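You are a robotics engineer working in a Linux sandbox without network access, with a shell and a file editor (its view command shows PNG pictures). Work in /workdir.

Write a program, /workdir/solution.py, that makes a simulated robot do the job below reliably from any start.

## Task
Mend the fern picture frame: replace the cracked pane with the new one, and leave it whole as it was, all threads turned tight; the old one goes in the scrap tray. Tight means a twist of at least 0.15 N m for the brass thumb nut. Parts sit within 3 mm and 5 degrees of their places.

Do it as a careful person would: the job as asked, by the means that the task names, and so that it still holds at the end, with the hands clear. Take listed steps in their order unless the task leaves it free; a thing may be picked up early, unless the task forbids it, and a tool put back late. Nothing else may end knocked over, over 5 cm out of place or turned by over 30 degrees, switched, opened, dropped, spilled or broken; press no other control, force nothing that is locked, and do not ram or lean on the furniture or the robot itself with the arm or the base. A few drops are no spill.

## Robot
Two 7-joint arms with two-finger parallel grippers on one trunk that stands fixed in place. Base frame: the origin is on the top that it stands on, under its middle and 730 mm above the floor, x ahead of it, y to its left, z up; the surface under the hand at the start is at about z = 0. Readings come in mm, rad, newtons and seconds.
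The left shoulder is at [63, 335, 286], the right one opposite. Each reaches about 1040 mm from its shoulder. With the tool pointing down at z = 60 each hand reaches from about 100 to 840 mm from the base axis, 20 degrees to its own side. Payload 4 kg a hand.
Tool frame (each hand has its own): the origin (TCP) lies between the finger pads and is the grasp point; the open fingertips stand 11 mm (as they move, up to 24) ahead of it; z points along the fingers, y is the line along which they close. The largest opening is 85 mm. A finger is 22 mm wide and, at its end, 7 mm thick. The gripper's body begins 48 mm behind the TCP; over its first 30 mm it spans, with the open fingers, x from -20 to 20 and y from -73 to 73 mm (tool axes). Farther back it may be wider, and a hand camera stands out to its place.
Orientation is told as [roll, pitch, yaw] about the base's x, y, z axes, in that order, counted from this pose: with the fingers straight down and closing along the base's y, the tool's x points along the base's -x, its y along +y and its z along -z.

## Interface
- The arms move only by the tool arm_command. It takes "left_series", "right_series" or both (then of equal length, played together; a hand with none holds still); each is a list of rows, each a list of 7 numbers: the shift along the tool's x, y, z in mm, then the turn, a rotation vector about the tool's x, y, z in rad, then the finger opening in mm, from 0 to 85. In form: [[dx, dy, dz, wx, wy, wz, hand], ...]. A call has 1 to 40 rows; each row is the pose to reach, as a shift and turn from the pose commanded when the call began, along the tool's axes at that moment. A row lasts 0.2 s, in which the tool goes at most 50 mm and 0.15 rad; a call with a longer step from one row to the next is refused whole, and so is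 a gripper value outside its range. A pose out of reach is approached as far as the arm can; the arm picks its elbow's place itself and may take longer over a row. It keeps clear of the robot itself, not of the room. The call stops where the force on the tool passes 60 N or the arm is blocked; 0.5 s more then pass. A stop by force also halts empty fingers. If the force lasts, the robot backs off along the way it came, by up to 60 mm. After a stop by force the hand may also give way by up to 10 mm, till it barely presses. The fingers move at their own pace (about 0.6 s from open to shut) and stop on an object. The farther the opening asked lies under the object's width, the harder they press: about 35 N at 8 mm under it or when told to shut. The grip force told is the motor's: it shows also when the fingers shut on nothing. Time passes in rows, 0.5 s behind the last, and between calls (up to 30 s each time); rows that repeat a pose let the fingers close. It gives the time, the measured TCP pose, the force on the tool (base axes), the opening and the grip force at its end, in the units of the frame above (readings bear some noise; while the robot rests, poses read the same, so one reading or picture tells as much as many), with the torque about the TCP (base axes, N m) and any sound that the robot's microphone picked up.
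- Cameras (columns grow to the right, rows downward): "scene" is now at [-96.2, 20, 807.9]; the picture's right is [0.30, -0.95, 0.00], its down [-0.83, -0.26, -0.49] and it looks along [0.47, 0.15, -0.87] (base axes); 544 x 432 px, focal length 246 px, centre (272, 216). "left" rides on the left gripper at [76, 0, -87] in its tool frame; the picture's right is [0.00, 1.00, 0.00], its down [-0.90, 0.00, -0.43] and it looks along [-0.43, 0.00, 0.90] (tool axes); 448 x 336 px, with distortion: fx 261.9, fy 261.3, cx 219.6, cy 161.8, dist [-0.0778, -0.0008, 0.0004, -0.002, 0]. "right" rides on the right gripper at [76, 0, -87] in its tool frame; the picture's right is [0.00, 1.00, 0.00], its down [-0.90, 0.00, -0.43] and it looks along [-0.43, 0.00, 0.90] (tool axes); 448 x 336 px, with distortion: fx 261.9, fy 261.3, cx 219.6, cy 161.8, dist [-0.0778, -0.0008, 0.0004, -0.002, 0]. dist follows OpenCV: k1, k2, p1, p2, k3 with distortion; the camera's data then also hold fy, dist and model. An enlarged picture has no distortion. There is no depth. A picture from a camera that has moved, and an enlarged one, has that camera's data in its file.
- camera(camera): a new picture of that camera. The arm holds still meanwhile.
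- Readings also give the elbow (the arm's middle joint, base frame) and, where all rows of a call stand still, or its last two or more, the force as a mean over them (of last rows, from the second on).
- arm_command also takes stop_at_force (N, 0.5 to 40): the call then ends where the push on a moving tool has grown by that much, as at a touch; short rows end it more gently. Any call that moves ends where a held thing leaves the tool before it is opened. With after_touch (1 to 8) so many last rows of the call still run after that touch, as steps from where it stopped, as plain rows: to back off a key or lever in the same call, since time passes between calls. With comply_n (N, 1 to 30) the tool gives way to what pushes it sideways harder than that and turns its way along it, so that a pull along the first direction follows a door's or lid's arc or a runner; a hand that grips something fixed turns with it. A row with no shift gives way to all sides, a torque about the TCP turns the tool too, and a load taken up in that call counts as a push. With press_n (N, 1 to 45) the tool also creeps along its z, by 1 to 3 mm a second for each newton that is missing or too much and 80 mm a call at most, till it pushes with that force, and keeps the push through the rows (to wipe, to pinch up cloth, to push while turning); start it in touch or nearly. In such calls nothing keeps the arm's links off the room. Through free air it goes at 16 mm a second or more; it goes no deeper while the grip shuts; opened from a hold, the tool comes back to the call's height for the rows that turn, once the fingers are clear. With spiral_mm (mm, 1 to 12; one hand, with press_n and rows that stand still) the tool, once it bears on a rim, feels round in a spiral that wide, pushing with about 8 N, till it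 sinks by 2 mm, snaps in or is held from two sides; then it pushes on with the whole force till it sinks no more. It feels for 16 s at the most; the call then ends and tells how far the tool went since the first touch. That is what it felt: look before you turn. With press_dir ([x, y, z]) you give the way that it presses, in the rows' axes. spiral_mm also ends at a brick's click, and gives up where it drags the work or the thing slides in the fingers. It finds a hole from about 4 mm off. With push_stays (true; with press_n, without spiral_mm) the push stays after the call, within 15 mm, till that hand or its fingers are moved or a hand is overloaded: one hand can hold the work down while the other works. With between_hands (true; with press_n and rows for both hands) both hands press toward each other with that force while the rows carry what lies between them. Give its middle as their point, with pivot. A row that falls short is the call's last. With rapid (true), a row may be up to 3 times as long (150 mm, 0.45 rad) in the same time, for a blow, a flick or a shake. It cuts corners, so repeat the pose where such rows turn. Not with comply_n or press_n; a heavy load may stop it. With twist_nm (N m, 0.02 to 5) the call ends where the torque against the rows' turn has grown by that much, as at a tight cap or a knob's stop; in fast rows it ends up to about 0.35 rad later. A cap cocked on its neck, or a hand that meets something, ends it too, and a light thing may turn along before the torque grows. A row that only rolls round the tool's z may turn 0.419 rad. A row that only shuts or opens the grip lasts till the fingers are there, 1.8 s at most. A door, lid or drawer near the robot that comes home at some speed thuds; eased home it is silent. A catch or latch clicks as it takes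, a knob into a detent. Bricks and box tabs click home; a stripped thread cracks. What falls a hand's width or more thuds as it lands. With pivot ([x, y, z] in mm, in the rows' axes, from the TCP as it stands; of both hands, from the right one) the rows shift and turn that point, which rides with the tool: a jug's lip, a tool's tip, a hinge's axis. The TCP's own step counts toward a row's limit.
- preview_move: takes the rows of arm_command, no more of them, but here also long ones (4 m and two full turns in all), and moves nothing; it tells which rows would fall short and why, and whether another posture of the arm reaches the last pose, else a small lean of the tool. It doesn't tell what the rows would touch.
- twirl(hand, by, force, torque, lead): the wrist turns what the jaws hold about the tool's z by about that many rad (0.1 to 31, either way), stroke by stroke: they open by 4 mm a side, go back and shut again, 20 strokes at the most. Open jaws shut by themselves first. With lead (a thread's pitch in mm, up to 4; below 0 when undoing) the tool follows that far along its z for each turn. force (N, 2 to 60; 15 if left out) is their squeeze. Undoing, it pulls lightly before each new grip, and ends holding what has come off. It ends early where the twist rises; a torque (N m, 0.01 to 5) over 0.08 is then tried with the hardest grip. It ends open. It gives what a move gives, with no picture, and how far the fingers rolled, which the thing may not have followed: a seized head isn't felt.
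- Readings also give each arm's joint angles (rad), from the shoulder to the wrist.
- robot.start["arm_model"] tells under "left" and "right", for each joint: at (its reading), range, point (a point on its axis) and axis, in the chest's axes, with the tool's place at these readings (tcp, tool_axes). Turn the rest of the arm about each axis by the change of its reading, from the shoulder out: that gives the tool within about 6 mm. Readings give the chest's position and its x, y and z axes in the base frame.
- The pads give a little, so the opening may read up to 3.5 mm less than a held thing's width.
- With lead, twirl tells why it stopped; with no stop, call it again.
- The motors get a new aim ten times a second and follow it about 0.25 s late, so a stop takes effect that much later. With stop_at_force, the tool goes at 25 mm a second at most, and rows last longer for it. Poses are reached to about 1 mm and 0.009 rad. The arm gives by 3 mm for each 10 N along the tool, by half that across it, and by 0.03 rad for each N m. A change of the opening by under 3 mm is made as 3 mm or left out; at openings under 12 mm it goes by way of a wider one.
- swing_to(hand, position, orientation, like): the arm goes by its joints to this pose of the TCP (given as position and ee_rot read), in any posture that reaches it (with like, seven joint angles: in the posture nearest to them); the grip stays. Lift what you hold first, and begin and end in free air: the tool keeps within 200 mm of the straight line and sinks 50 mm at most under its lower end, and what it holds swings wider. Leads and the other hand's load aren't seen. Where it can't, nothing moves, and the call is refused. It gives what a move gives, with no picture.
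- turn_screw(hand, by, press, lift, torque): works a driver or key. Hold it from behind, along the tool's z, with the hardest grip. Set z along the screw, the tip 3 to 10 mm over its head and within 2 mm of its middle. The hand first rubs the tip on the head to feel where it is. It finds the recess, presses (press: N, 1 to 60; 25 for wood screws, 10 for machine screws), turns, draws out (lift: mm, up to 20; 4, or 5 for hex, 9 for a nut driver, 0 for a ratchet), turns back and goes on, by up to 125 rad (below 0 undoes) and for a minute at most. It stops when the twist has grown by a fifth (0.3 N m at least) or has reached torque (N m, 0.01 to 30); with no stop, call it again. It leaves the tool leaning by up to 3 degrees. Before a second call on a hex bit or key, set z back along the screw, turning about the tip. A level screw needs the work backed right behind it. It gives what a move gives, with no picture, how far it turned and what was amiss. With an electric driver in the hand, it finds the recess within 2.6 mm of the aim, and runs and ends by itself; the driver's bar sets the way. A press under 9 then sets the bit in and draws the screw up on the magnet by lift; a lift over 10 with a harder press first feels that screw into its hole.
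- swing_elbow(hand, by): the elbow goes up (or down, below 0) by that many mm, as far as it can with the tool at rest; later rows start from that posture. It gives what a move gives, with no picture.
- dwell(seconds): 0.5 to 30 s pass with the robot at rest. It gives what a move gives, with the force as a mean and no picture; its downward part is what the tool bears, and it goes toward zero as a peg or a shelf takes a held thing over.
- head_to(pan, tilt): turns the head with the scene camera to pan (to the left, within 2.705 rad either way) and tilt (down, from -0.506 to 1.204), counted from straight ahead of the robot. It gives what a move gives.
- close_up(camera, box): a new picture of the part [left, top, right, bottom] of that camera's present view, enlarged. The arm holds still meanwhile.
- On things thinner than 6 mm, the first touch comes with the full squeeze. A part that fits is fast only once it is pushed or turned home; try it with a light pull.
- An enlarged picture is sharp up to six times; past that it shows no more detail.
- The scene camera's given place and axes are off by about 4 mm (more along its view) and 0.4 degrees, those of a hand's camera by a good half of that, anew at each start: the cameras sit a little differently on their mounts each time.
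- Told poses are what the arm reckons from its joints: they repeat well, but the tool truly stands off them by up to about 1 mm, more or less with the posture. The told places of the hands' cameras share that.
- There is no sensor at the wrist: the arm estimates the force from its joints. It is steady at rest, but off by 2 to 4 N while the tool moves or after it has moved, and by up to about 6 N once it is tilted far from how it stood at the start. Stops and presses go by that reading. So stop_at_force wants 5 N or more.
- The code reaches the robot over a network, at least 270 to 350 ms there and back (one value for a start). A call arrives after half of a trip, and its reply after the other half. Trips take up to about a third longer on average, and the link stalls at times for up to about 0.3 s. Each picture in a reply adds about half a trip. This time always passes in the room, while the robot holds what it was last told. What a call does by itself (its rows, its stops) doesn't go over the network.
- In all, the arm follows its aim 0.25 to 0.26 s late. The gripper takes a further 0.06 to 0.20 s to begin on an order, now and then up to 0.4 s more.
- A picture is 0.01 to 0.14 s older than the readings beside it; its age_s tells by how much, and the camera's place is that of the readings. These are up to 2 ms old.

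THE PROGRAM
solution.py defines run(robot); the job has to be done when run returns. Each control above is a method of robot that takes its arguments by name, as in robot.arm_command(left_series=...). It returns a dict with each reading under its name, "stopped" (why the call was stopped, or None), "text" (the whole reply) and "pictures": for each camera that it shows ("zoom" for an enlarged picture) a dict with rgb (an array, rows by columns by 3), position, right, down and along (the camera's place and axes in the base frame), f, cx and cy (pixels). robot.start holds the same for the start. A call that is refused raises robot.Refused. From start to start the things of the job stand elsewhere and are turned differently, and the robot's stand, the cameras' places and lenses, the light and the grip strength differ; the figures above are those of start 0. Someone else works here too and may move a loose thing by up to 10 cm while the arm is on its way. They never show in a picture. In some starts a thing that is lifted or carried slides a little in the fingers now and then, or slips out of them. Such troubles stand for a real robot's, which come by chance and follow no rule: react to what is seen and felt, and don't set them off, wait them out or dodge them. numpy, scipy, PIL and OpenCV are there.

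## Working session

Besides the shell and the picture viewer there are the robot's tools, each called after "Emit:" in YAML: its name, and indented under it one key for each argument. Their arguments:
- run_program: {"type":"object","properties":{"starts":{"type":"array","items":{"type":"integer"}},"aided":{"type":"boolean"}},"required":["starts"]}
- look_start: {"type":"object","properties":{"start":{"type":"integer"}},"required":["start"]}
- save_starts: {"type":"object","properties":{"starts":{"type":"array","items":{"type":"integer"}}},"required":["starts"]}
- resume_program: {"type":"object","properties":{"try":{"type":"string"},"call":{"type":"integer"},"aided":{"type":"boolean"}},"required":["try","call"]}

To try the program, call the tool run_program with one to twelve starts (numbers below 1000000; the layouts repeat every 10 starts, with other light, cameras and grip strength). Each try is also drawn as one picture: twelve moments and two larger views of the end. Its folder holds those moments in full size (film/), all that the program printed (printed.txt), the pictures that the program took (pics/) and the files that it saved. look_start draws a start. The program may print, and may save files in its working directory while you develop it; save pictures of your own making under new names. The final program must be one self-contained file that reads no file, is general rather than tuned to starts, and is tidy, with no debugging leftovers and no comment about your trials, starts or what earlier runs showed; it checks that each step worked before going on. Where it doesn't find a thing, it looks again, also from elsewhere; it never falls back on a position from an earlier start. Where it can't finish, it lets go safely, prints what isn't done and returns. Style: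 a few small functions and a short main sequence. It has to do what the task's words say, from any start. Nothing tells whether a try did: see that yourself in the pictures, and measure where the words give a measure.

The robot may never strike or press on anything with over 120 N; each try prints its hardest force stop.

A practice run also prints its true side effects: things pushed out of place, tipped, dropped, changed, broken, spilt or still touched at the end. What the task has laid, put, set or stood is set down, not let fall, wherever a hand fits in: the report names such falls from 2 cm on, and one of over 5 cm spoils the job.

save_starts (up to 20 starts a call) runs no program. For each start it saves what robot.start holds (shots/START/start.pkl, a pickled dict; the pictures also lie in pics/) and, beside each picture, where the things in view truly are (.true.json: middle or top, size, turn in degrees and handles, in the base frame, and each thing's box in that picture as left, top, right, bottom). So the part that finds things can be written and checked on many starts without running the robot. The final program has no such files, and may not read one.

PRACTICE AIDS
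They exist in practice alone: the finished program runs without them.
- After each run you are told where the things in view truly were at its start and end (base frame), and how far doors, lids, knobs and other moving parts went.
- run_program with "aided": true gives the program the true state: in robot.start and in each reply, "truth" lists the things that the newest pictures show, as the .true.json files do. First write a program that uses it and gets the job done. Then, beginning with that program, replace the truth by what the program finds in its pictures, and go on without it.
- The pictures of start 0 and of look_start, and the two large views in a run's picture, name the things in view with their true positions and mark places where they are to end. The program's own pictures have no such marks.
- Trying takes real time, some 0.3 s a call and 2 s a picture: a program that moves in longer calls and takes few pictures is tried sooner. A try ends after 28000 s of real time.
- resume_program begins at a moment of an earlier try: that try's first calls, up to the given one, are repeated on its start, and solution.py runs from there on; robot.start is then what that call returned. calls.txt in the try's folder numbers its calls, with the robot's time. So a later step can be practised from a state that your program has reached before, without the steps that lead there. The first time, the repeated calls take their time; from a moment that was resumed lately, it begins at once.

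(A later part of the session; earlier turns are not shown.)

```bash
cd /workdir && cat src/c_arm.py src/d_plan.py
```

```text
# ---------------------------------------------------------------- the arms

class Arm:
    """One arm with its hand camera. Keeps the commanded pose, since rows count from it."""
    CLEAR = 160  # at this height the fingers pass over every thing of the job

    def __init__(self, robot, name, resting_place):
        self.robot, self.name, self.side = robot, name, 1 if name == "left" else -1
        self.reply = robot.start
        self.shoulder = np.array([60, 330 * self.side, 286])
        self.rest = self.facing(np.array(resting_place))
        self.aim, self.opening = self.pose, 85
        self.lens, self.lens_pose, self.lens_error = robot.start["pictures"][name], self.pose, np.zeros(3)

    def read(self, reading):
        return np.array(self.reply[f"{self.name}_{reading}"], float)

    @property
    def pose(self):
        pose = shift(*self.read("position"))
        pose[:3, :3] = Rotation.from_euler("xyz", self.read("ee_rot")).as_matrix()
        return pose @ turn("y", np.pi)

    @property
    def loaded(self):
        return self.read("finger_force") > 10 and self.read("grip_width") > 1.5

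    @property
    def resting(self):
        return self.aim is self.rest

    def above(self, point, z, twist=0.0):
        """Fingers down over a point, the wrist twisted that far from the middle of its range."""
        x, y = point[:2] - self.shoulder[:2]
        return flat(*point[:2], np.arctan2(y, x) + twist, z) @ DOWN

    def twist(self, pose):
        return -yaw_of(inv(self.above(pose[:3, 3], 0)) @ pose)

    def viewing(self, point, distance, twist=0.0):
        """The pose for looking down on a point from a distance, as upright as the arm reaches."""
        for lean in np.arange(0, 0.7, 0.05):
            pose = (self.above(point, point[2]) @ turn("y", lean) @ turn("z", -twist)
                    @ shift(max(0.3 * distance - 40, 0), 0, -distance))
            if self.posture(pose)[3] > 0.45:
                break
        return pose

    def posture(self, pose, flipped=False):
        """Joint angles that reach a pose with the elbow up and the wrist bent one way or the other."""
        upper, fore, hand = 421, 314, 310
        wrist = carry(pose, (0, 0, -hand)) - self.shoulder
        heading = np.arctan2(wrist[1], wrist[0])
        elbow = np.arccos(np.clip((wrist @ wrist - upper ** 2 - fore ** 2) / (2 * upper * fore), -1, 1))
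        lean = np.arctan2(norm(wrist[:2]), wrist[2]) - np.arctan2(fore * np.sin(elbow), upper + fore * np.cos(elbow))
        rest = turn("y", -lean - elbow) @ turn("z", -heading) @ pose
        way = -1 if flipped else 1
        return np.array([-self.side * heading, lean, 0, elbow,
                         self.side * np.arctan2(way * rest[1, 2], way * rest[0, 2]),
                         way * np.arccos(np.clip(rest[2, 2], -1, 1)),
                         self.side * np.arctan2(-way * rest[2, 1], way * rest[2, 0])])

    def slack(self, pose, flipped=False):
        """How far the arm stays from the trunk, and its joints (at the hand's length) from their limits."""
        q = np.abs(self.posture(pose, flipped))
        links = np.linspace(self.shoulder, carry(pose, (0, 0, -310)), 12)
        return min(norm(links[:, :2], axis=1).min() - 90,
                   300 * min(2.5 - q[3], q[3] - 0.4, 2.9 - q[4], 2.0 - q[5], q[5] - 0.35, 2.8 - q[6]))

    def elbow(self, pose):
        """Where the elbow is, seen from above. Twisting a downward hand leads it aside."""
        q = self.posture(pose)
        ahead, aside = 421 * np.sin(q[1]), 75 * self.twist(pose) * pose[2, 2]
        return carry(flat(*self.shoulder[:2], -self.side * q[0]), (ahead, aside, 0))

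    def can_pass(self, poses, flipped, enough):
        """Whether the arm goes straight from pose to pose with enough slack, no joint winding past its end."""
        way = [pose for ends in zip(poses, poses[1:]) for pose in line(*ends, 5)]
        return (all(self.slack(pose, flipped) >= enough for pose in way)
                and np.abs(np.diff([self.posture(pose, flipped) for pose in way], axis=0)).max() < 2)

    def aloft(self, pose):
        """A pose lifted into free air by the shoulder alone."""
        hinge = flat(*self.shoulder[:2], -self.side * self.posture(pose)[0], self.shoulder[2])
        while pose[2, 3] < 270:
            pose = hinge @ turn("y", -0.02) @ inv(hinge) @ pose
        return pose

    def swing_directly(self, target, flipped=False):
        angles = Rotation.from_matrix((target @ turn("y", np.pi))[:3, :3]).as_euler("xyz")
        self.reply = self.robot.swing_to(hand=self.name, position=target[:3, 3].tolist(),
                                         orientation=angles.tolist(), like=self.posture(target, flipped).tolist())
        self.aim = self.pose if self.reply["stopped"] else target

    def swing(self, target, flipped=False):
        """Go to a pose by the joints, by a detour if the robot finds no direct way."""
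        for pose in (self.aim, target):
            with suppress(self.robot.Refused):
                return self.swing_directly(target, flipped)
            with suppress(self.robot.Refused):
                self.swing_directly(self.facing(pose[:3, 3]))
        return self.swing_directly(target, flipped)

    def play(self, rows, **guards):
        """Run rows as they are; tells whether they ran without a stop."""
        rows = np.array(rows, float)
        holding = self.loaded and rows[:, 6].max() <= self.opening
        self.reply = self.robot.arm_command(**{f"{self.name}_series": rows.tolist()}, **guards)
        self.aim, self.opening = self.aim @ from_step(rows[-1, :6]), rows[-1, 6]
        ran = not self.reply["stopped"] and "out of reach" not in self.reply["text"]
        if not ran or "press_n" in guards:
            self.aim = self.pose
        if holding and not self.loaded:
            raise Dropped(f"a part slipped out of the {self.name} hand")
        if "blocked" in str(self.reply["stopped"]):
            raise Unfinished(f"something is in the {self.name} arm's way")
        return ran

    def follow(self, poses, openings, **guards):
        """Pass through poses, one a row."""
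        rows = list(zip(poses, np.broadcast_to(openings, len(poses))))
        return all(self.play([[*as_step(inv(self.aim) @ pose), opening] for pose, opening in rows[k:k + 40]], **guards)
                   for k in range(0, len(rows), 40))

    def move(self, *targets, opening=None, stride=40, **guards):
        """Go straight from pose to pose, stride mm a row."""
        poses = [self.aim]
        for target in targets:
            step = as_step(inv(poses[-1]) @ target)
            poses += line(poses[-1], target, int(0.999 + max(norm(step[:3]), 300 * norm(step[3:])) / stride))
        return self.follow(poses[1:] or poses, self.opening if opening is None else opening, **guards)

    def hop(self, *targets, **how):
        """Go straight up, over the things from pose to pose, and straight down at the last."""
        start, *way = (at_height(pose, max(pose[2, 3], self.CLEAR)) for pose in (self.aim, *targets))
        free = self.aim[2, 3] > self.CLEAR - 1 or self.move(start, stride=20)
        if abs(np.prod(self.read("joint angles")[1:3])) > 0.3:  # the elbow has strayed aside
            self.reply = self.robot.swing_elbow(hand=self.name, by=400)
        through = free and self.move(*way, targets[-1], **how)
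        if not through and (self.reply["stopped"] or not self.is_at(targets[-1])):
            raise Unfinished(f"the {self.name} arm did not get through")

    def travel(self, target, **how):
        """Hop to a pose with the fingers down. Long ways and long turns of the wrist keep well away from the trunk."""
        past_trunk = apart(self.aim, target) > 80 and min(self.aim[0, 3], target[0, 3]) < 250
        if abs(self.twist(target) - self.twist(self.aim)) < 1 and not past_trunk:
            return self.hop(target, **how)
        _, y, z = (self.aim + target)[:3, 3] / 2
        lane = np.array([320, np.clip(y, 0, self.shoulder[1] + 510)])
        before, middle, after = (self.above(lane, max(z, self.CLEAR), twist)
                                 for twist in (self.twist(self.aim), 0, self.twist(target)))
        self.hop(before, middle, **how)
        return self.hop(after, target, **how)

    def is_at(self, pose):
        return norm(as_step(inv(self.pose) @ pose) * (1, 1, 1, 50, 50, 50)) < 4

    def reach(self, hold, opening):
        """Lower the open fingers around a thing; tells whether nothing was in their way."""
        self.grip(opening)
        self.move(hold @ shift(z=-30))
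        return self.move(hold, stride=5, stop_at_force=12) and self.is_at(hold)

    def facing(self, point):
        """The resting pose, swung round toward a point as far as the trunk leaves room."""
        heading = self.side * max(self.side * yaw_of(self.above(point, 0)), -0.9)
        return flat(*self.shoulder[:2], heading, 400) @ shift(340) @ DOWN

    def stand_by(self):
        if not self.resting:
            self.travel(self.facing(self.aim[:3, 3]))
            self.swing(self.rest)

    def come_out(self, point):
        if self.resting:
            self.swing(self.facing(point))

    def twirl(self, by, torque):
        """Turn a nut on along its thread; tells how far, and whether the twist has reached that torque."""
        self.reply = self.robot.twirl(hand=self.name, by=by, force=25, torque=torque, lead=PITCH)
        self.aim, self.opening = self.pose, self.read("grip_width")
        if "nothing" in str(self.reply["stopped"]):
            raise Dropped("the nut has come off its stud")
        return self.reply["fingers rolled"], "torque asked" in str(self.reply["stopped"])

    def rise(self, by, **how):
        return self.move(raised(self.aim, by), **how)

    def grip(self, opening):
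        """Drive the fingers; tells where they stopped."""
        self.move(self.aim, opening=opening)
        return self.read("grip_width")

    def let_go(self):
        """Lower what the hand holds till it rests on something, open, and draw back."""
        if self.loaded:
            self.move(at_height(self.aim, 25), stride=5, stop_at_force=8)
        self.grip(min(self.read("grip_width") + 14, 85))
        self.move(self.aim @ shift(z=-45), stride=5, stop_at_force=15)

    def look(self, points=None):
        """A picture with the fingers blacked out, enlarged as far as it still holds these points."""
        seen_as = None if points is None else carry(self.lens_pose @ inv(self.pose), points)
        picture = close_up(self.robot, self.name, self.lens, seen_as)
        picture["position"] = picture["position"] - self.pose[:3, :3] @ self.lens_error
        gap = self.read("grip_width") / 2
        tip = 27 - gap ** 2 / 140
        finger = ((12, gap - 2, tip), (12, gap + 15, tip), (20, gap / 2 + 50, -35), (20, 70, -60), (20, 0, -60))
        for side in (1, -1):
            black_out(picture, carry(self.pose, [(s * x, side * y, z) for x, y, z in finger for s in (1, -1)]))
        return picture


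def close_up(robot, camera, whole, points):
    size = np.array(whole["rgb"].shape[1::-1])
    pixels = np.clip([(0, 0), size] if points is None else project(whole, points), 0, size)
    half = size * max(*np.ptp(pixels, axis=0) / size, 1 / 6) / 2
    middle = np.clip((pixels.min(0) + pixels.max(0)) / 2, half, size - half)
    box = np.r_[middle - half, middle + half].round().astype(int).tolist()
    return robot.close_up(camera=camera, box=box)["pictures"]["zoom"]


# ---------------------------------------------------------------- planning

# Balls (x, y, z, radius, in the tool's frame) that cover the hand and wrist.
HAND = np.array([(0, s * y, z, r) for s in (1, -1) for y, z, r in ((24, 8, 13), (42, -30, 17), (50, -76, 19))]
                + [(0, 0, -100, 42), (0, 0, -150, 40), (0, 0, -200, 40), (0, 0, -250, 42), (0, 0, -310, 54),
                   (-38, 0, -112, 22), (70, 0, -102, 26), (50, 22, -168, 32), (50, -22, -168, 32)], float)
COLUMNS = np.array([(60, 330, 64), (60, -330, 64), (0, 0, 60)], float)  # the robot's own: x, y, radius
BORDER = np.vstack([outline(105, 80, 0, 0)[::6, :3], corners(105, 80)])  # of the frame and of its rim
ROOM = 14       # the clearance that is wanted everywhere
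NEAR = 120      # the distance for a close look
NUT_GRIP = 27   # the tool's height over the foot of a nut that it holds
STROKE = 4.1    # how far the wrist turns a nut in one go

# How a pane is tilted up from each place, or let down on it: the line that it hinges on (x, z), how far
# it slides away meanwhile, then in degrees the open hand's lean, the pane's least and its greatest tilt.
Scoop = namedtuple("Scoop", "hinge z creep lean low high")
AT_BLOCK = Scoop(70, BLOCK_TOP, 8, 36, -1, 22)
AT_FRAME = Scoop(88, PANE_SEAT, 0, 14, -1, 6.5)
AT_TRAY = Scoop(105, TRAY_FLOOR, 0, 55, 9, 50)


def box_distance(points, size):
    beyond = np.abs(points) - size
    return norm(np.maximum(beyond, 0), axis=-1) + np.minimum(beyond.max(-1), 0)


def distance_to(name, pose, points):
    points = carry(inv(on_mat(pose)), points)
    distance = box_distance(points, SIZES[name.split()[0]])
    if name in HOLLOWS:
        *half, floor = HOLLOWS[name]
        return np.maximum(distance, -box_distance(points - (0, 0, 480 + floor), (*half, 500)))
    return distance


class Bench:
    """The robot, and where the job's things lie. Whatever else hides the mat counts as a tall obstacle."""
    CELL = 4
    FLOOR = grid((-100, 660), (-600, 900), 0, CELL)

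    def __init__(self, robot):
        self.robot = robot
        self.arms = self.left, self.right = Arm(robot, "left", (60, 680)), Arm(robot, "right", (380, -300))
        self.things, self.rim_on, self.tray_level = {}, True, TRAY_FLOOR
        self.free = np.zeros(self.FLOOR.shape[:2], bool)
        self.to_obstacle, self.right_edge = np.zeros(self.free.shape), 0.0

    def chart(self, picture):
        """Add the mat that a picture shows, and what the known things hide of it."""
        free = ndimage.binary_opening(materials(colours(picture, self.FLOOR))["mat"]).astype(np.uint8)
        eye = picture["position"]
        for name, pose in self.things.items():
            half_x, half_y, height = SIZES[name.split()[0]]
            box = carry(on_mat(pose), np.vstack([corners(half_x + 12, half_y + 12, z) for z in (0, height)]))
            shadow = eye + (box - eye) * eye[2] / (eye[2] - box[:, 2:])
            cells = ((shadow - self.FLOOR[0, 0])[:, 1::-1] / self.CELL).round().astype(np.int32)
            cv2.fillConvexPoly(free, cv2.convexHull(cells), 1)
        self.free |= free > 0
        blocked = ndimage.binary_opening(~self.free, iterations=2)
        self.to_obstacle = self.CELL * ndimage.distance_transform_edt(~blocked)
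        self.right_edge = self.FLOOR[self.to_obstacle > 20][:, 1].min() - 20

    def room(self, points, radius=0.0, **changed):
        """The least clearance of balls at these points. Changed things lie elsewhere, or with None nowhere."""
        cells = np.moveaxis((points - self.FLOOR[0, 0])[..., :2] / self.CELL, -1, 0)
        gaps = [ndimage.map_coordinates(self.to_obstacle, cells, order=1),
                (norm(points[..., None, :2] - COLUMNS[:, :2], axis=-1) - COLUMNS[:, 2]).min(-1)]
        gaps += [distance_to(name, pose, points)
                 for name, pose in {**self.things, **changed}.items() if pose is not None]
        return np.min(np.array(gaps) - radius, axis=(0, -1))

    def level_at(self, point):
        """The height of what a nut at this point would stand on."""
        for name, half, z in (("frame", WINDOW, RIM_SEAT), ("frame", SIZES["rim"], NUT_SEAT),
                              ("tray", SIZES["tray"], self.tray_level)):
            if box_distance(carry(inv(self.things[name]), point)[:2], half[:2]) < 0:
                return z
        return 0

    def ease(self, arm, poses, flipped=False, **changed):
        """The least clearance or joint slack of an arm over these poses."""
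        balls = np.vstack([carry(pose, HAND[:, :3]) for pose in poses])
        return min(self.room(balls, np.tile(HAND[:, 3], len(poses)), **changed),
                   *(min(arm.slack(pose, flipped), arm.elbow(pose)[1] - 70 - self.right_edge) for pose in poses))


def studs_of(frame):
    return {f"stud {k}": frame @ shift(*stud) for k, stud in enumerate(STUDS)}


def nut_arm(bench, point):
    """The arm that turns a nut at this point most easily: (ease, arm)."""
    twists = np.linspace(-STROKE, STROKE, 7) / 2
    return best((bench.ease(arm, [arm.above(point, 108, twist) for twist in twists], frame=None), arm)
                for arm in bench.arms)


def from_right(pose):
    """The same thing's pose on the mat, with x pointing to the robot's left."""
    return flat(*pose[:2, 3], yaw_of(pose) % np.pi)


def bed_in(tray):
    """Where the old pane is to lie, with x pointing to the robot's right."""
    return from_right(tray) @ turn("z", np.pi) @ shift(12)


def tilted(place, scoop, degrees):
    return place @ shift(scoop.hinge, 0, scoop.z) @ turn("y", np.radians(degrees)) @ shift(-scoop.hinge)


def scoop_path(place, scoop, grip, count=8):
    """Tool poses from beside a pane, by way of one finger under its edge, to holding it tilted."""
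    poses = []
    for rest in np.linspace(1, 0, count):
        edge = tilted(place, scoop, scoop.high + rest * (scoop.low - scoop.high)) @ shift(-105)
        poses.append(edge @ turn("y", np.radians(rest * (scoop.lean - scoop.low))) @ shift(105, 0, 28 * rest)
                     @ grip @ shift(z=scoop.creep + 5 * rest ** 2))
    beside = shift(*-8 * place[:3, 0]) @ poses[0]
    return [beside @ shift(z=-36), beside, *poses]


def turned_over(grip):
    """The same grip, for the pane upside down."""
    return shift(z=4) @ turn("x", np.pi) @ grip


def edge_grips():
    """The tool's poses, in a pane's frame, that pinch its short edge; the squarest first."""
    for slant, along, camera in product((0, 10, -10, 20, -20, 30, -30), (0, 15, -15), (1, -1)):
        yield (shift(-80, along, 2) @ turn("z", np.radians(slant)) @ shift(-24)
               @ turn("y", np.pi / 2) @ turn("z", camera * np.pi / 2))


def way_to_tray(frame, tray, grip):
    """Tool poses that swing the old pane down under the hand, and on till it leans in the tray."""
    return [raised(tilted(frame, AT_FRAME, AT_FRAME.high), 150) @ grip,
            *(raised(tilted(bed_in(tray), AT_TRAY, tilt), z) @ turned_over(grip) for tilt, z in ((90, 135), (70, 60)))]


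def way_to_frame(frame, pane, grip):
    return [raised(tilted(pane, AT_BLOCK, AT_BLOCK.high), 65) @ grip,
            raised(tilted(frame, AT_FRAME, AT_BLOCK.high), 60) @ grip]


def pane_grip(bench, frame, old, enough):
    """A grip and wrist posture with enough room to take the old pane to the tray or to fetch the new one."""
    arm, tray, pane, frame = bench.right, bench.things["tray"], from_right(bench.things["pane"]), from_right(frame)
    bare = dict(frame=None, tray=None, pane=None, base=frame, **studs_of(frame))
    for grip, flipped in product(edge_grips(), (False, True)):
        near = scoop_path(frame, AT_FRAME, grip, 2)
        if bench.ease(arm, near, flipped, frame=None, tray=None) < enough:
            continue
        if old:
            way, far = way_to_tray(frame, tray, grip), scoop_path(bed_in(tray), AT_TRAY, turned_over(grip), 3)
        else:
            way, far = way_to_frame(frame, pane, grip)[::-1], scoop_path(pane, AT_BLOCK, grip, 3)
        if bench.ease(arm, far, flipped, **bare) >= enough and arm.can_pass(near + way + far[::-1], flipped, enough):
            return grip, flipped
    return None


def bar_grip(bench, start, end, **changed):
    """The easiest hold on a bar to take the rim from one pose to another: (ease, arm, grip)."""
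    options = []
    for arm, (x, y), yaw in product(bench.arms[::-1], ((0, 66), (0, -66), (91, 0), (-91, 0)), (0, np.pi)):
        grip = flat(x, y, yaw + (np.pi / 2 if x else 0), 26) @ DOWN
        way = [at_height(pose @ grip, arm.CLEAR) for pose in line(start, end, 4)]
        ease = min(bench.ease(arm, [start @ grip, *way], frame=None, rim=None),
                   bench.ease(arm, [end @ grip], frame=None, rim=None, **changed))
        options.append((min(ease, ROOM if x else 2 * ROOM), arm, grip))
    return best(options)


def rim_grip(bench, frame, place):
    return bar_grip(bench, raised(frame, RIM_SEAT), place, glass=frame, **studs_of(frame))


def spots_around(point, step):
    spots = grid((60, 600), (-200, 800), 0, step).reshape(-1, 3)
    return spots[np.argsort(norm(spots - point, axis=1))]


def rim_place(bench, frame, enough):
    """The nearest pose on the free mat to which a hand can take the rim with enough room, or None."""
    spots, yaws = spots_around(frame[:3, 3], 15), yaw_of(frame) + np.radians(sorted(range(-75, 91, 15), key=abs))
    rooms = [bench.room(spots[:, None] + carry(turn("z", yaw), BORDER), frame=frame, rim=None) for yaw in yaws]
    for i, j in np.argwhere(np.transpose(rooms) >= enough):
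        place = flat(*spots[i, :2], yaws[j])
        if (all(bench.room(carry(raised(pose, 130), BORDER)) >= enough for pose in line(frame, place, 4))
                and rim_grip(bench, frame, place)[0] >= enough):
            return place
    return None


def nut_grip(nut, lean=0.0):
    """The tool's pose for holding a loose nut, leaning toward its camera, the fingertips just off the ground."""
    return nut @ shift(-4 * np.sin(lean), 0, 3 + 10 * abs(np.sin(lean))) @ turn("y", lean) @ shift(z=NUT_GRIP - 3) @ DOWN


def drawn_back(hold):
    """The pose from which a hand looks at a nut and comes to this hold on it."""
    return hold @ shift(z=(NEAR - NUT_GRIP) / hold[2, 2])


def nut_hold(bench, arm, point, leans, yaws=None, **changed):
    """The easiest way round to hold a nut at these leans, with a free view of it: (ease, the nut's pose)."""
    options = []
    for yaw in yaws or yaw_of(arm.above(point, 0)) + 0.4 * np.array(sorted(range(-6, 7), key=abs)):
        nut = flat(*point[:2], yaw, point[2])
        holds = [nut_grip(nut, lean) for lean in leans]
        ways = [pose for hold in holds for pose in (drawn_back(hold), raised(drawn_back(hold), arm.CLEAR - NEAR))]
        sight = carry(holds[0], [(35, 0, -60)])
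        options.append((min(bench.ease(arm, holds + ways, **changed), bench.room(sight, **changed), ROOM), nut))
    return best(options)


def nut_approach(bench, arm, name, axis=None):
    """How to take a nut where it is, as upright as there is room for: (its pose, the hand's lean)."""
    options = []
    ways_round = [None] if axis is None else [(axis, axis + np.pi), (axis + np.pi / 2, axis - np.pi / 2)]
    for yaws, lean in product(ways_round, (0, -0.25, -0.5, 0.25, 0.5, -0.8, 0.8)):
        ease, nut = nut_hold(bench, arm, bench.things[name][:3, 3], [lean], yaws, **{name: None})
        options.append((min(ease, 0), nut, lean))
    return best(options)[1:]


def nut_place(bench, arm, leans):
    """The nearest pose at which this arm can set a nut down at these leans. For a new grip, the tray will do."""
    spots = list(spots_around(arm.aim[:3, 3], 10))
    if any(leans):
        spots.insert(0, carry(bench.things["tray"], (0, 0, bench.tray_level)))
    for enough, point in product((10, 6, 2), spots):
        if bench.room(point[None] + (0, 0, 16), 26) >= enough:
            ease, nut = nut_hold(bench, arm, point, leans)
            if ease >= enough:
                return nut
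    raise Unfinished("there is no room to set a nut down")


def can_work(bench, frame, enough):
    """Whether the frame can slide to this pose and be mended there."""
    return (bench.room(carry(frame, BORDER), frame=None) >= enough
            and all(nut_arm(bench, point)[0] >= enough for point in carry(frame, STUDS))
            and all(pane_grip(bench, frame, old, enough) for old in (True, False))
            and rim_place(bench, frame, min(enough, 5)) is not None)


def work_place(bench):
    """The nearest pose of the frame at which the hands have room for every step."""
    frame = bench.things["frame"]
    changes = sorted(product(range(-150, 151, 15), range(-150, 151, 15), range(-40, 41, 10)),
                     key=lambda change: norm(np.multiply(change, (1, 1, 1.5))))
    for enough, (x, y, degrees) in product((ROOM, ROOM / 2, 0), changes):
        pose = shift(x, y) @ frame @ turn("z", np.radians(degrees))
        if can_work(bench, pose, enough):
            return pose
    raise Unfinished("there is no room to work on the frame")
```

```bash
cd /workdir && cat src/e_find.py
```

```text
# ---------------------------------------------------------------- finding things

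# What a thing is known by: a rectangle or ring of a material (height, outer and inner half size,
# how much more of it nearby counts against it), and edges that lie at some height.
Look = namedtuple("Look", "patch edges z")
LOOKS = {"frame": Look(("oak", 80, (105, 80), (76, 51)), RIM_EDGES, RIM_SEAT),
         "base": Look(("paper", 42, (98, 73)), PAPER_EDGES, 0),
         "rim": Look(("oak", 9, (105, 80), (76, 51)), RIM_EDGES, 0),
         "pane": Look(("felt", BLOCK_TOP, (70, 45), (0, 0), 2.5), PANE_EDGES, BLOCK_TOP),
         "tray": Look(("grey", 15, (135, 110)), TRAY_EDGES, 0)}


def look_of(bench, name):
    return LOOKS["base" if name == "frame" and not bench.rim_on else name]


def recognise(picture, look, expected):
    """A thing's pose in a picture, where it is expected or elsewhere; None if it doesn't show."""
    patch, edges, z = look
    share, pose = fit(picture, edges, at_height(expected, z))
    if share < 0.85:
        share, pose = best([(share, pose), fit(picture, edges, raised(spot(picture, *patch)[1], z))])
    if share < 0.65:
        return None
    return on_mat(pose) @ turn("z", 0 if pose[:3, 0] @ expected[:3, 0] > 0 else np.pi)


def overview(bench, *names, ruled_out=()):
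    """Rough poses of things, from the head with both arms aside."""
    for arm in bench.arms:
        arm.stand_by()
    for pan, tilt in ((0.25, 1.15), (0.6, 1.0), (-0.1, 1.0)):
        bench.robot.head_to(pan=pan, tilt=tilt)
        picture = white_balanced(bench.robot.camera(camera="scene")["pictures"]["scene"])
        for pose in ruled_out:
            black_out(picture, carry(pose, corners(80, 60, 50)))
        found = {name: spot(picture, *look_of(bench, name).patch) for name in names}
        if all(score > 0.5 for score, _ in found.values()):
            bench.things.update({name: pose for name, (_, pose) in found.items()})
            return picture
    raise Unfinished(f"can't find all of these: {', '.join(names)}")


def view(bench, arm, pose, shown=None):
    """Bring a hand to a pose, with the other arm aside, and take a picture."""
    (bench.left if arm is bench.right else bench.right).stand_by()
    arm.come_out(pose[:3, 3])
    arm.travel(pose, opening=None if arm.loaded else 85)
    return arm.look(shown)


def find(bench, arm, name, point=(0, 0, 0), distance=220, twist=0.0):
    """A thing's pose, seen from over one of its points. Follows the thing if it has been moved."""
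    (half_x, half_y, _), look = SIZES[name], look_of(bench, name)
    tried = []
    for farther in (0, 80) * 4:
        expected = raised(bench.things[name], look.z)
        shown = carry(expected, corners(half_x + 20 + farther, half_y + 20 + farther, 10))
        picture = view(bench, arm, arm.viewing(carry(expected, point), distance + farther, twist), shown)
        pose = recognise(picture, look, expected)
        if pose is not None:
            bench.things[name] = pose
            if apart(pose, expected) < 25:
                return pose
        elif farther:
            overview(bench, name, ruled_out=tried)
            tried.append(bench.things[name])
    raise Unfinished(f"can't make out the {name}")


def loose_nuts(bench, picture, k, around, reach, ruled_out=()):
    """Where a picture shows nuts on the mat or on the things that are not known to be other ones; the nearest first."""
    known = {**studs_of(bench.things["frame"]), **bench.things}
    others = [pose for name, pose in known.items() if name[-1].isdigit() and name[-1] != str(k)]
    feet = [foot for z in (0, bench.tray_level, RIM_SEAT, NUT_SEAT) for foot in nuts_seen(picture, (*around[:2], z), reach)
            if bench.level_at(foot) == z and bench.room(foot[None], **dict.fromkeys(bench.things)) > 0
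            and all(apart(shift(*foot), other) > 15 for other in (*others, *ruled_out))]
    return sorted(feet, key=lambda foot: norm((foot - around)[:2]))


def look_at_nut(bench, arm, k):
    """Look closely where a nut should be, and note where it is. Tells its attitude, or None."""
    name = f"nut {k}"
    for _ in range(3):
        nut, lean = nut_approach(bench, arm, name)
        picture = view(bench, arm, drawn_back(nut_grip(nut, lean)), carry(nut, corners(35, 35)))
        feet = loose_nuts(bench, picture, k, nut[:3, 3], 35)
        if not feet:
            break
        bench.things[name] = shift(*feet[0])
        if norm(feet[0] - nut[:3, 3]) < 8:
            return nut_attitude(picture, feet[0])
    return None


def find_nut(bench, arm, k):
    """Note where a loose nut is and tell its attitude. Looks around, from several sides, if it has strayed."""
    name, tried = f"nut {k}", []
    last = bench.things[name][:3, 3]
    last[2] = bench.level_at(last)
    views = (arm.viewing(point, 280) for point in spots_around(last, 120)[:20])
    attitude = look_at_nut(bench, arm, k)
    while attitude is None:
        pose = next((pose for pose in views if bench.ease(arm, [pose]) > 5), None)
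        if pose is None:
            raise Unfinished("can't find a nut")
        for foot in loose_nuts(bench, view(bench, arm, pose), k, last, 400, tried)[:1]:
            bench.things[name] = shift(*foot)
            tried.append(shift(*foot))
            attitude = look_at_nut(bench, arm, k)
    return attitude


def still_there(picture, look, pose):
    """Whether a picture shows some of a thing's edges at this pose, and no better match nearby."""
    here, _ = fit(picture, look.edges, raised(pose, look.z), 7, IN_PLANE)
    share, seen = search(picture, look.edges, raised(pose, look.z), 40, IN_PLANE)
    return here > 0.2 and (apart(seen, pose) < 8 or share < here + 0.1)


def seated(picture, edges, seat):
    """Whether a picture shows a plate lying level at its seat."""
    share, seen = fit(picture, edges, seat, 4, IN_PLANE)
    return share > 0.75 and apart(seen, seat) < 3


def calibrate(bench, arm):
    """Learn how far the hand camera sits off its told place, from two opposite views of the rim."""
    rim = raised(find(bench, arm, "frame"), RIM_SEAT)
    slopes, seen = [], []
    for twist in (np.pi / 2, -np.pi / 2):
        _, pose = fit(view(bench, arm, arm.viewing(rim[:3, 3], NEAR, twist)), RIM_EDGES, rim)
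        slopes.append(np.hstack([arm.pose[:3, :3], np.eye(3, 2)]))
        seen.append(pose[:3, 3] - rim[:3, 3])
    errors = np.linalg.lstsq(np.vstack(slopes), np.hstack(seen), rcond=None)[0]
    arm.lens_error, bench.things["frame"] = errors[:3], shift(*errors[3:]) @ bench.things["frame"]


def survey(bench):
    """Find the frame, the new pane and the tray, and chart the free mat."""
    for arm in bench.arms:
        arm.swing(arm.rest)
    picture = overview(bench, "frame", "pane", "tray")
    rough = bench.things["frame"]
    find(bench, bench.left, "pane")
    from_left = bench.left.look()
    find(bench, bench.right, "tray", distance=290)
    calibrate(bench, bench.right)
    picture["position"] = picture["position"] + (bench.things["frame"] - rough)[:3, 3]
    bench.chart(picture)
    bench.chart(from_left)
```

```bash
cd /workdir && cat src/f_steps.py
```

```text
# ---------------------------------------------------------------- handling

@contextmanager
def carrying(bench, arm, name, grip):
    """If the thing slips out meanwhile, skip the rest and note where to look for it."""
    try:
        yield
    except Dropped:
        bench.things[name] = on_mat(arm.pose @ inv(grip))


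def lower_on_studs(arm, watcher, edges, grip, seat):
    """Line a held plate's holes up with the studs by sight and let it down. Tells the grip as seen, or None."""
    def seen():
        expected = arm.pose @ inv(grip)
        picture = watcher.look(carry(expected, corners(125, 100)))
        options = [search(picture, edges, expected, 10, ANY_WAY)]
        if watcher is arm:  # the hand's own camera shows a small tilt too poorly to go by
            share, pose = search(picture, edges, expected, 0, IN_PLANE)
            options.append((share + 0.08, pose))
        return best(options)

    hover = raised(seat, 30)
    for tolerance in np.linspace(0.8, 2, 12):
        share, pose = seen()
        if share < 0.55:
            break
        held, lined_up = inv(pose) @ arm.pose, hover @ inv(pose) @ arm.aim
        if (norm((carry(pose, STUDS) - carry(hover, STUDS)) * (1, 1, 0.3), axis=1).max() < tolerance
                and arm.rise(-17, stride=2, stop_at_force=10) and tilt_between(seen()[1], seat) < 1.5
                and (arm.rise(-13, stride=2, stop_at_force=10) or (arm.pose - seat @ held)[2, 3] < 1.5)):
            return held
        arm.move(lined_up, stride=3)
    return None


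# ---------------------------------------------------------------- the rim

def find_bar(bench, arm, name, grip):
    """The pose of the rim or of the whole frame, seen from over a hold on one of its bars."""
    return find(bench, arm, name, grip[:3, 3] * (0.6, 0.6, 0), NEAR, arm.twist(bench.things[name] @ grip))


def grip_bar(bench, arm, name, grip):
    """Take hold of a bar, unless the thing lies elsewhere than this hold was chosen for."""
    expected, pose = bench.things[name], find_bar(bench, arm, name, grip)
    hold = raised(pose, LOOKS[name].z) @ grip
    if apart(hold, expected @ grip) < 10 and arm.reach(hold, 44) and abs(arm.grip(18) - 28) < 3:
        return True
    arm.grip(44)
    return False


def misfit(pose, goal):
    """How far the frame's corners are from where they would be at a goal."""
    return norm((carry(pose, STUDS) - carry(goal, STUDS))[:, :2], axis=1).max()


def slide_frame(bench, goal):
    """Slide the whole frame over the mat. Wrist and pads give under the load, so the last bit goes by sight."""
    if misfit(bench.things["frame"], goal) < 6:
        return True
    end = raised(goal, RIM_SEAT)
    _, arm, grip = bar_grip(bench, raised(bench.things["frame"], RIM_SEAT), end)
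    if not grip_bar(bench, arm, "frame", grip):
        return False
    arm.move(*(pose @ grip for pose in line(raised(bench.things["frame"], RIM_SEAT), end, 4)), stride=7)
    for _ in range(5):
        share, seen = fit(arm.look(), RIM_EDGES, end, 16, IN_PLANE)
        if share < 0.55 or misfit(seen, end) < 1.5:
            break
        arm.move(end @ inv(seen) @ arm.aim, stride=4)
    arm.grip(44)
    bench.things["frame"] = goal
    return misfit(find_bar(bench, arm, "frame", grip), goal) < 6


def lay_rim_down(bench, arm, grip):
    hold = bench.things["rim"] @ grip
    arm.hop(raised(hold, 15), stride=20)
    arm.move(hold, stride=4)
    arm.grip(44)


def take_off_rim(bench):
    _, arm, grip = rim_grip(bench, bench.things["frame"], bench.things["rim"])
    if not grip_bar(bench, arm, "frame", grip):
        return False
    if not arm.rise(30, stride=4, stop_at_force=15):
        arm.let_go()
        return False
    bench.rim_on = False
    with carrying(bench, arm, "rim", grip):
        lay_rim_down(bench, arm, grip)
    find_bar(bench, arm, "rim", grip)
    return True


def put_on_rim(bench):
    _, arm, grip = rim_grip(bench, bench.things["frame"], bench.things["rim"])
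    seat = raised(find_bar(bench, arm, "frame", grip), RIM_SEAT)
    if not grip_bar(bench, arm, "rim", grip):
        return False
    with carrying(bench, arm, "rim", grip):
        arm.hop(raised(seat, 35) @ grip, stride=20)
        if lower_on_studs(arm, arm, RIM_EDGES, grip, seat) is None:
            lay_rim_down(bench, arm, grip)
    arm.grip(44)
    bench.rim_on = seated(view(bench, arm, arm.viewing(seat[:3, 3], NEAR, arm.twist(seat @ grip))), RIM_EDGES, seat)
    if bench.rim_on:
        del bench.things["rim"]
    return bench.rim_on


# ---------------------------------------------------------------- the nuts

NUT_SQUEEZE = 12  # the opening asked for to hold a nut


def roll(arm, by, opening, pitch=0.0):
    """Drive the fingers, then roll the hand along a thread."""
    arm.play([[0, 0, pitch * angle / (2 * np.pi), 0, 0, angle, opening] for angle in np.linspace(0, by, 11)])


def over_stud(bench, arm, k, z, twist):
    """The hand's pose over a stud, from a close look at the frame."""
    return arm.above(carry(find(bench, arm, "frame", STUDS[k], NEAR, twist), STUDS[k]), z, twist)


def thread_holds(arm, pull=6):
    """Pull at the held nut by some mm; tells whether it stays on its stud, and if so eases off again."""
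    arm.follow([raised(arm.aim, pull)] * 3, NUT_SQUEEZE)
    lag, load = (arm.aim - arm.pose)[2, 3], -arm.read("ft_force")[2]
    holds = load > 2 and load + 3.3 * lag > 7
    if holds:
        arm.rise(-pull)
    return holds


def unscrew(bench, arm, k):
    """Turn a nut off its stud stroke by stroke; tells whether the hand has it."""
    if arm.reach(over_stud(bench, arm, k, NUT_SEAT + NUT_GRIP, -STROKE / 2), 36):
        for stroke in range(1, 16):
            roll(arm, -STROKE, NUT_SQUEEZE, PITCH)
            if stroke * STROKE > 2 * np.pi * TURNS and not thread_holds(arm):
                return arm.loaded
            roll(arm, STROKE, 32)
    arm.let_go()
    return False


def start_thread(bench, arm, k):
    """Set the held nut on its stud, feeling for the tip if need be, and turn it till the thread holds it."""
    for feel in (False, True):
        arm.move(over_stud(bench, arm, k, STUD_TIP + NUT_GRIP + 8, STROKE / 2))
        if not arm.rise(-11, stride=1.5, stop_at_force=9) or feel:
            arm.follow([arm.aim] * 3, NUT_SQUEEZE, press_n=8, spiral_mm=3)
        roll(arm, STROKE, NUT_SQUEEZE, PITCH)
        if thread_holds(arm):
            arm.grip(34)
            arm.move(at_height(arm.pose, STUD_TIP + NUT_GRIP - 3))
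            return True
    return False


def tighten(arm):
    """Turn a started nut down till it proves tight twice. Fingers that slip first are asked for less, though enough."""
    turned, proofs = 0, 0
    for by, torque in ((15, 0.25), (15, 0.25), (8, 0.25), (4, 0.25), (4, 0.2), (4, 0.2), (4, 0.17), (4, 0.17)):
        roll(arm, arm.twist(arm.pose) - 1.4, 34)
        rolled, tight = arm.twirl(by, torque)
        turned += rolled / (2 * np.pi)
        proofs += tight and turned > TURNS - 2
        if proofs == 2:
            return True
    return False


def set_nut_down(bench, arm, k, leans=(0,)):
    """Set the held nut down, the hand at the first of these leans, where there is room for all; tells its pose."""
    bench.things.pop(f"nut {k}", None)
    nut = nut_place(bench, arm, leans)
    hold = nut_grip(nut, leans[0])
    arm.travel(drawn_back(hold), stride=30)
    arm.move(hold @ shift(z=-12), stride=30)
    arm.move(hold, stride=4)
    arm.grip(34)
    bench.things[f"nut {k}"] = nut
    return nut


def change_grip(bench, arm, k, old_lean, new_lean):
    """Set the held nut down with the hand at one lean, and take it up again at another."""
    nut = set_nut_down(bench, arm, k, np.linspace(old_lean, new_lean, 3))
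    hold = nut_grip(nut, new_lean)
    arm.move(raised(arm.aim, 4), raised(hold, 4), hold, stride=15)
    if abs(arm.grip(NUT_SQUEEZE) - 22) > 2:
        arm.grip(34)
    arm.move(drawn_back(hold), stride=20)
    if not arm.loaded:
        raise Dropped("the fingers missed the nut")


def pick_up_nut(bench, arm, k):
    """Tells whether the hand has a loose nut, upright and square. Any other is stood right first."""
    quarters, axis = find_nut(bench, arm, k)
    nut, lean = nut_approach(bench, arm, f"nut {k}", axis)
    hold = nut_grip(nut, lean)
    arm.travel(drawn_back(hold))
    if not (arm.reach(hold, 36) and 13 < arm.grip(NUT_SQUEEZE) < 29 and arm.loaded):
        arm.let_go()
        return False
    by_its_flanks = abs(arm.read("grip_width") - 22) < 2
    if by_its_flanks and not (lean or quarters):
        return True
    arm.move(drawn_back(hold), stride=20)
    for _ in range(quarters * by_its_flanks):
        change_grip(bench, arm, k, lean, -np.pi / 4)
        change_grip(bench, arm, k, np.pi / 4, 0)
        lean = 0
    set_nut_down(bench, arm, k, (lean, 0))
    return False


def take_off_nut(bench, arm, k):
    get_hold = pick_up_nut if f"nut {k}" in bench.things else unscrew
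    with carrying(bench, arm, f"nut {k}", DOWN):
        if get_hold(bench, arm, k):
            place = set_nut_down(bench, arm, k)
            return find_nut(bench, arm, k)[0] == 0 and apart(bench.things[f"nut {k}"], place) < 10
    return False


def put_on_nut(bench, arm, k):
    with carrying(bench, arm, f"nut {k}", DOWN):
        if not pick_up_nut(bench, arm, k):
            return False
        if not start_thread(bench, arm, k):
            set_nut_down(bench, arm, k)
            return False
        if not tighten(arm):
            raise Unfinished("a nut does not get tight on its seat")
        del bench.things[f"nut {k}"]
    return f"nut {k}" not in bench.things


# ---------------------------------------------------------------- the panes

SCOOP_OPENINGS = np.linspace(60, 14, 8)


def choose_pane_grip(bench, old):
    for enough in (ROOM, 9, 4, 0, -5):
        choice = pane_grip(bench, bench.things["frame"], old, enough)
        if choice:
            return choice
    raise Unfinished("there is no room to grip the pane")


def leave_pane(arm):
    arm.move(raised(arm.aim, 40), arm.aloft(arm.aim))
    arm.swing(arm.rest)


def let_down(arm, path):
    """Open the fingers, lower the pane's edge on the lower one and draw that out."""
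    arm.move(path[-1], stride=3)
    arm.grip(SCOOP_OPENINGS[-1])
    arm.follow(path[:1:-1], SCOOP_OPENINGS[::-1])
    arm.move(*path[1::-1], stride=4)
    leave_pane(arm)


def scoop_up(arm, look, place, scoop, grip, flipped):
    """Slip a finger under a pane's edge, tilt the pane up on it and pinch it."""
    path = scoop_path(place, scoop, grip)
    arm.move(at_height(arm.aim, 300))
    arm.swing(arm.aloft(path[0]), flipped)
    arm.move(raised(path[0], 40), opening=SCOOP_OPENINGS[0])
    if still_there(arm.look(), look, place):
        if arm.move(*path[:3], stride=5, stop_at_force=15):
            arm.follow(path[2:], SCOOP_OPENINGS)
            if 2 < arm.grip(0) < 6:
                return True
        arm.move(path[1], stride=4, opening=SCOOP_OPENINGS[0])
    leave_pane(arm)
    return False


def scrap_old_pane(bench):
    arm = bench.right
    tray, frame = find(bench, arm, "tray", distance=290), from_right(find(bench, arm, "frame", distance=260))
    grip, flipped = choose_pane_grip(bench, True)
    if not scoop_up(arm, LOOKS["base"], frame, AT_FRAME, grip, flipped):
        return False
    if not (arm.rise(45, stride=3, stop_at_force=15) and arm.loaded):
        let_down(arm, scoop_path(frame, AT_FRAME, grip))
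        return False
    path = scoop_path(bed_in(tray), AT_TRAY, turned_over(grip))
    if not arm.move(*way_to_tray(frame, tray, grip), raised(path[-1], 15), stride=20):
        raise Unfinished("the cracked pane did not get to the tray")
    let_down(arm, path)
    bench.tray_level += 4
    tray = find(bench, arm, "tray", distance=290)
    if search(arm.look(carry(tray, corners(150, 125))), PANE_EDGES, raised(tray, AT_TRAY.z), 20, IN_PLANE)[0] < 0.65:
        raise Unfinished("the cracked pane does not lie in the tray")
    return True


def put_on_new_pane(bench):
    arm, watcher = bench.right, bench.left
    pane, frame = from_right(find(bench, watcher, "pane")), from_right(bench.things["frame"])
    watcher.stand_by()
    grip, flipped = choose_pane_grip(bench, False)
    if not scoop_up(arm, LOOKS["pane"], pane, AT_BLOCK, grip, flipped):
        return False
    arm.move(*way_to_frame(frame, pane, grip), raised(tilted(frame, AT_FRAME, AT_FRAME.high), 40) @ grip, stride=15)
    watcher.come_out(frame[:3, 3])
    watcher.travel(min((frame @ turn("z", yaw) @ shift(10, 0, 325) @ DOWN for yaw in (0, np.pi)),
                       key=lambda pose: abs(watcher.twist(pose))))
    frame = recognise(watcher.look(carry(frame, corners(125, 100, 42))), LOOKS["base"], frame)
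    if frame is not None:
        grip = lower_on_studs(arm, watcher, PANE_EDGES, grip, tilted(frame, AT_FRAME, AT_FRAME.high))
    if frame is None or grip is None:
        raise Unfinished("the new pane does not go on the studs")
    watcher.stand_by()
    let_down(arm, scoop_path(frame, AT_FRAME, grip))
    frame = find(bench, arm, "frame")
    if not seated(arm.look(carry(frame, corners(125, 100, PANE_SEAT))), PANE_EDGES, raised(frame, PANE_SEAT)):
        raise Unfinished("the new pane does not sit on the studs")
    return True


# ---------------------------------------------------------------- the job

def plan(bench):
    """The job's steps, each with its name and its arguments. A step tells whether it worked."""
    home, place = bench.things["frame"], work_place(bench)
    nuts = [(nut_arm(bench, point)[1], k) for k, point in enumerate(carry(place, STUDS))]
    return [("make room", make_room, place),
            *((f"take nut {k + 1} off", take_off_nut, arm, k) for arm, k in nuts),
            ("take the rim off", take_off_rim),
            ("lay the cracked pane in the scrap tray", scrap_old_pane),
            ("put the new pane on", put_on_new_pane),
            ("put the rim on", put_on_rim),
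            *((f"turn nut {k + 1} on tight", put_on_nut, arm, k) for arm, k in nuts),
            ("slide the frame back", slide_frame, home)]


def make_room(bench, place):
    """Bring the frame to its work place, and keep a place free for the rim."""
    if not slide_frame(bench, place):
        return False
    calibrate(bench, bench.left)
    for enough in (ROOM, 9, 5, 0):
        bench.things["rim"] = rim_place(bench, bench.things["frame"], enough)
        if bench.things["rim"] is not None:
            return True
    raise Unfinished("there is no room to lay the rim down")


def insist(bench, step, arguments):
    for _ in range(12):
        with suppress(Dropped):
            if step(bench, *arguments):
                return
    raise Unfinished("a step failed again and again")


def run(robot):
    bench, to_do = Bench(robot), [("the whole job",)]
    try:
        survey(bench)
        to_do = plan(bench)
        while to_do:
            _, step, *arguments = to_do[0]
            insist(bench, step, arguments)
            del to_do[0]
        for arm in bench.arms:
            arm.stand_by()
    except (Unfinished, robot.Refused) as reason:
        for arm in bench.arms:
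            with suppress(Unfinished, robot.Refused):
                arm.let_go()
        print(f"Stopped: {reason}. Not done: {'; '.join(name for name, *_ in to_do) or 'parking the arms'}.")
```

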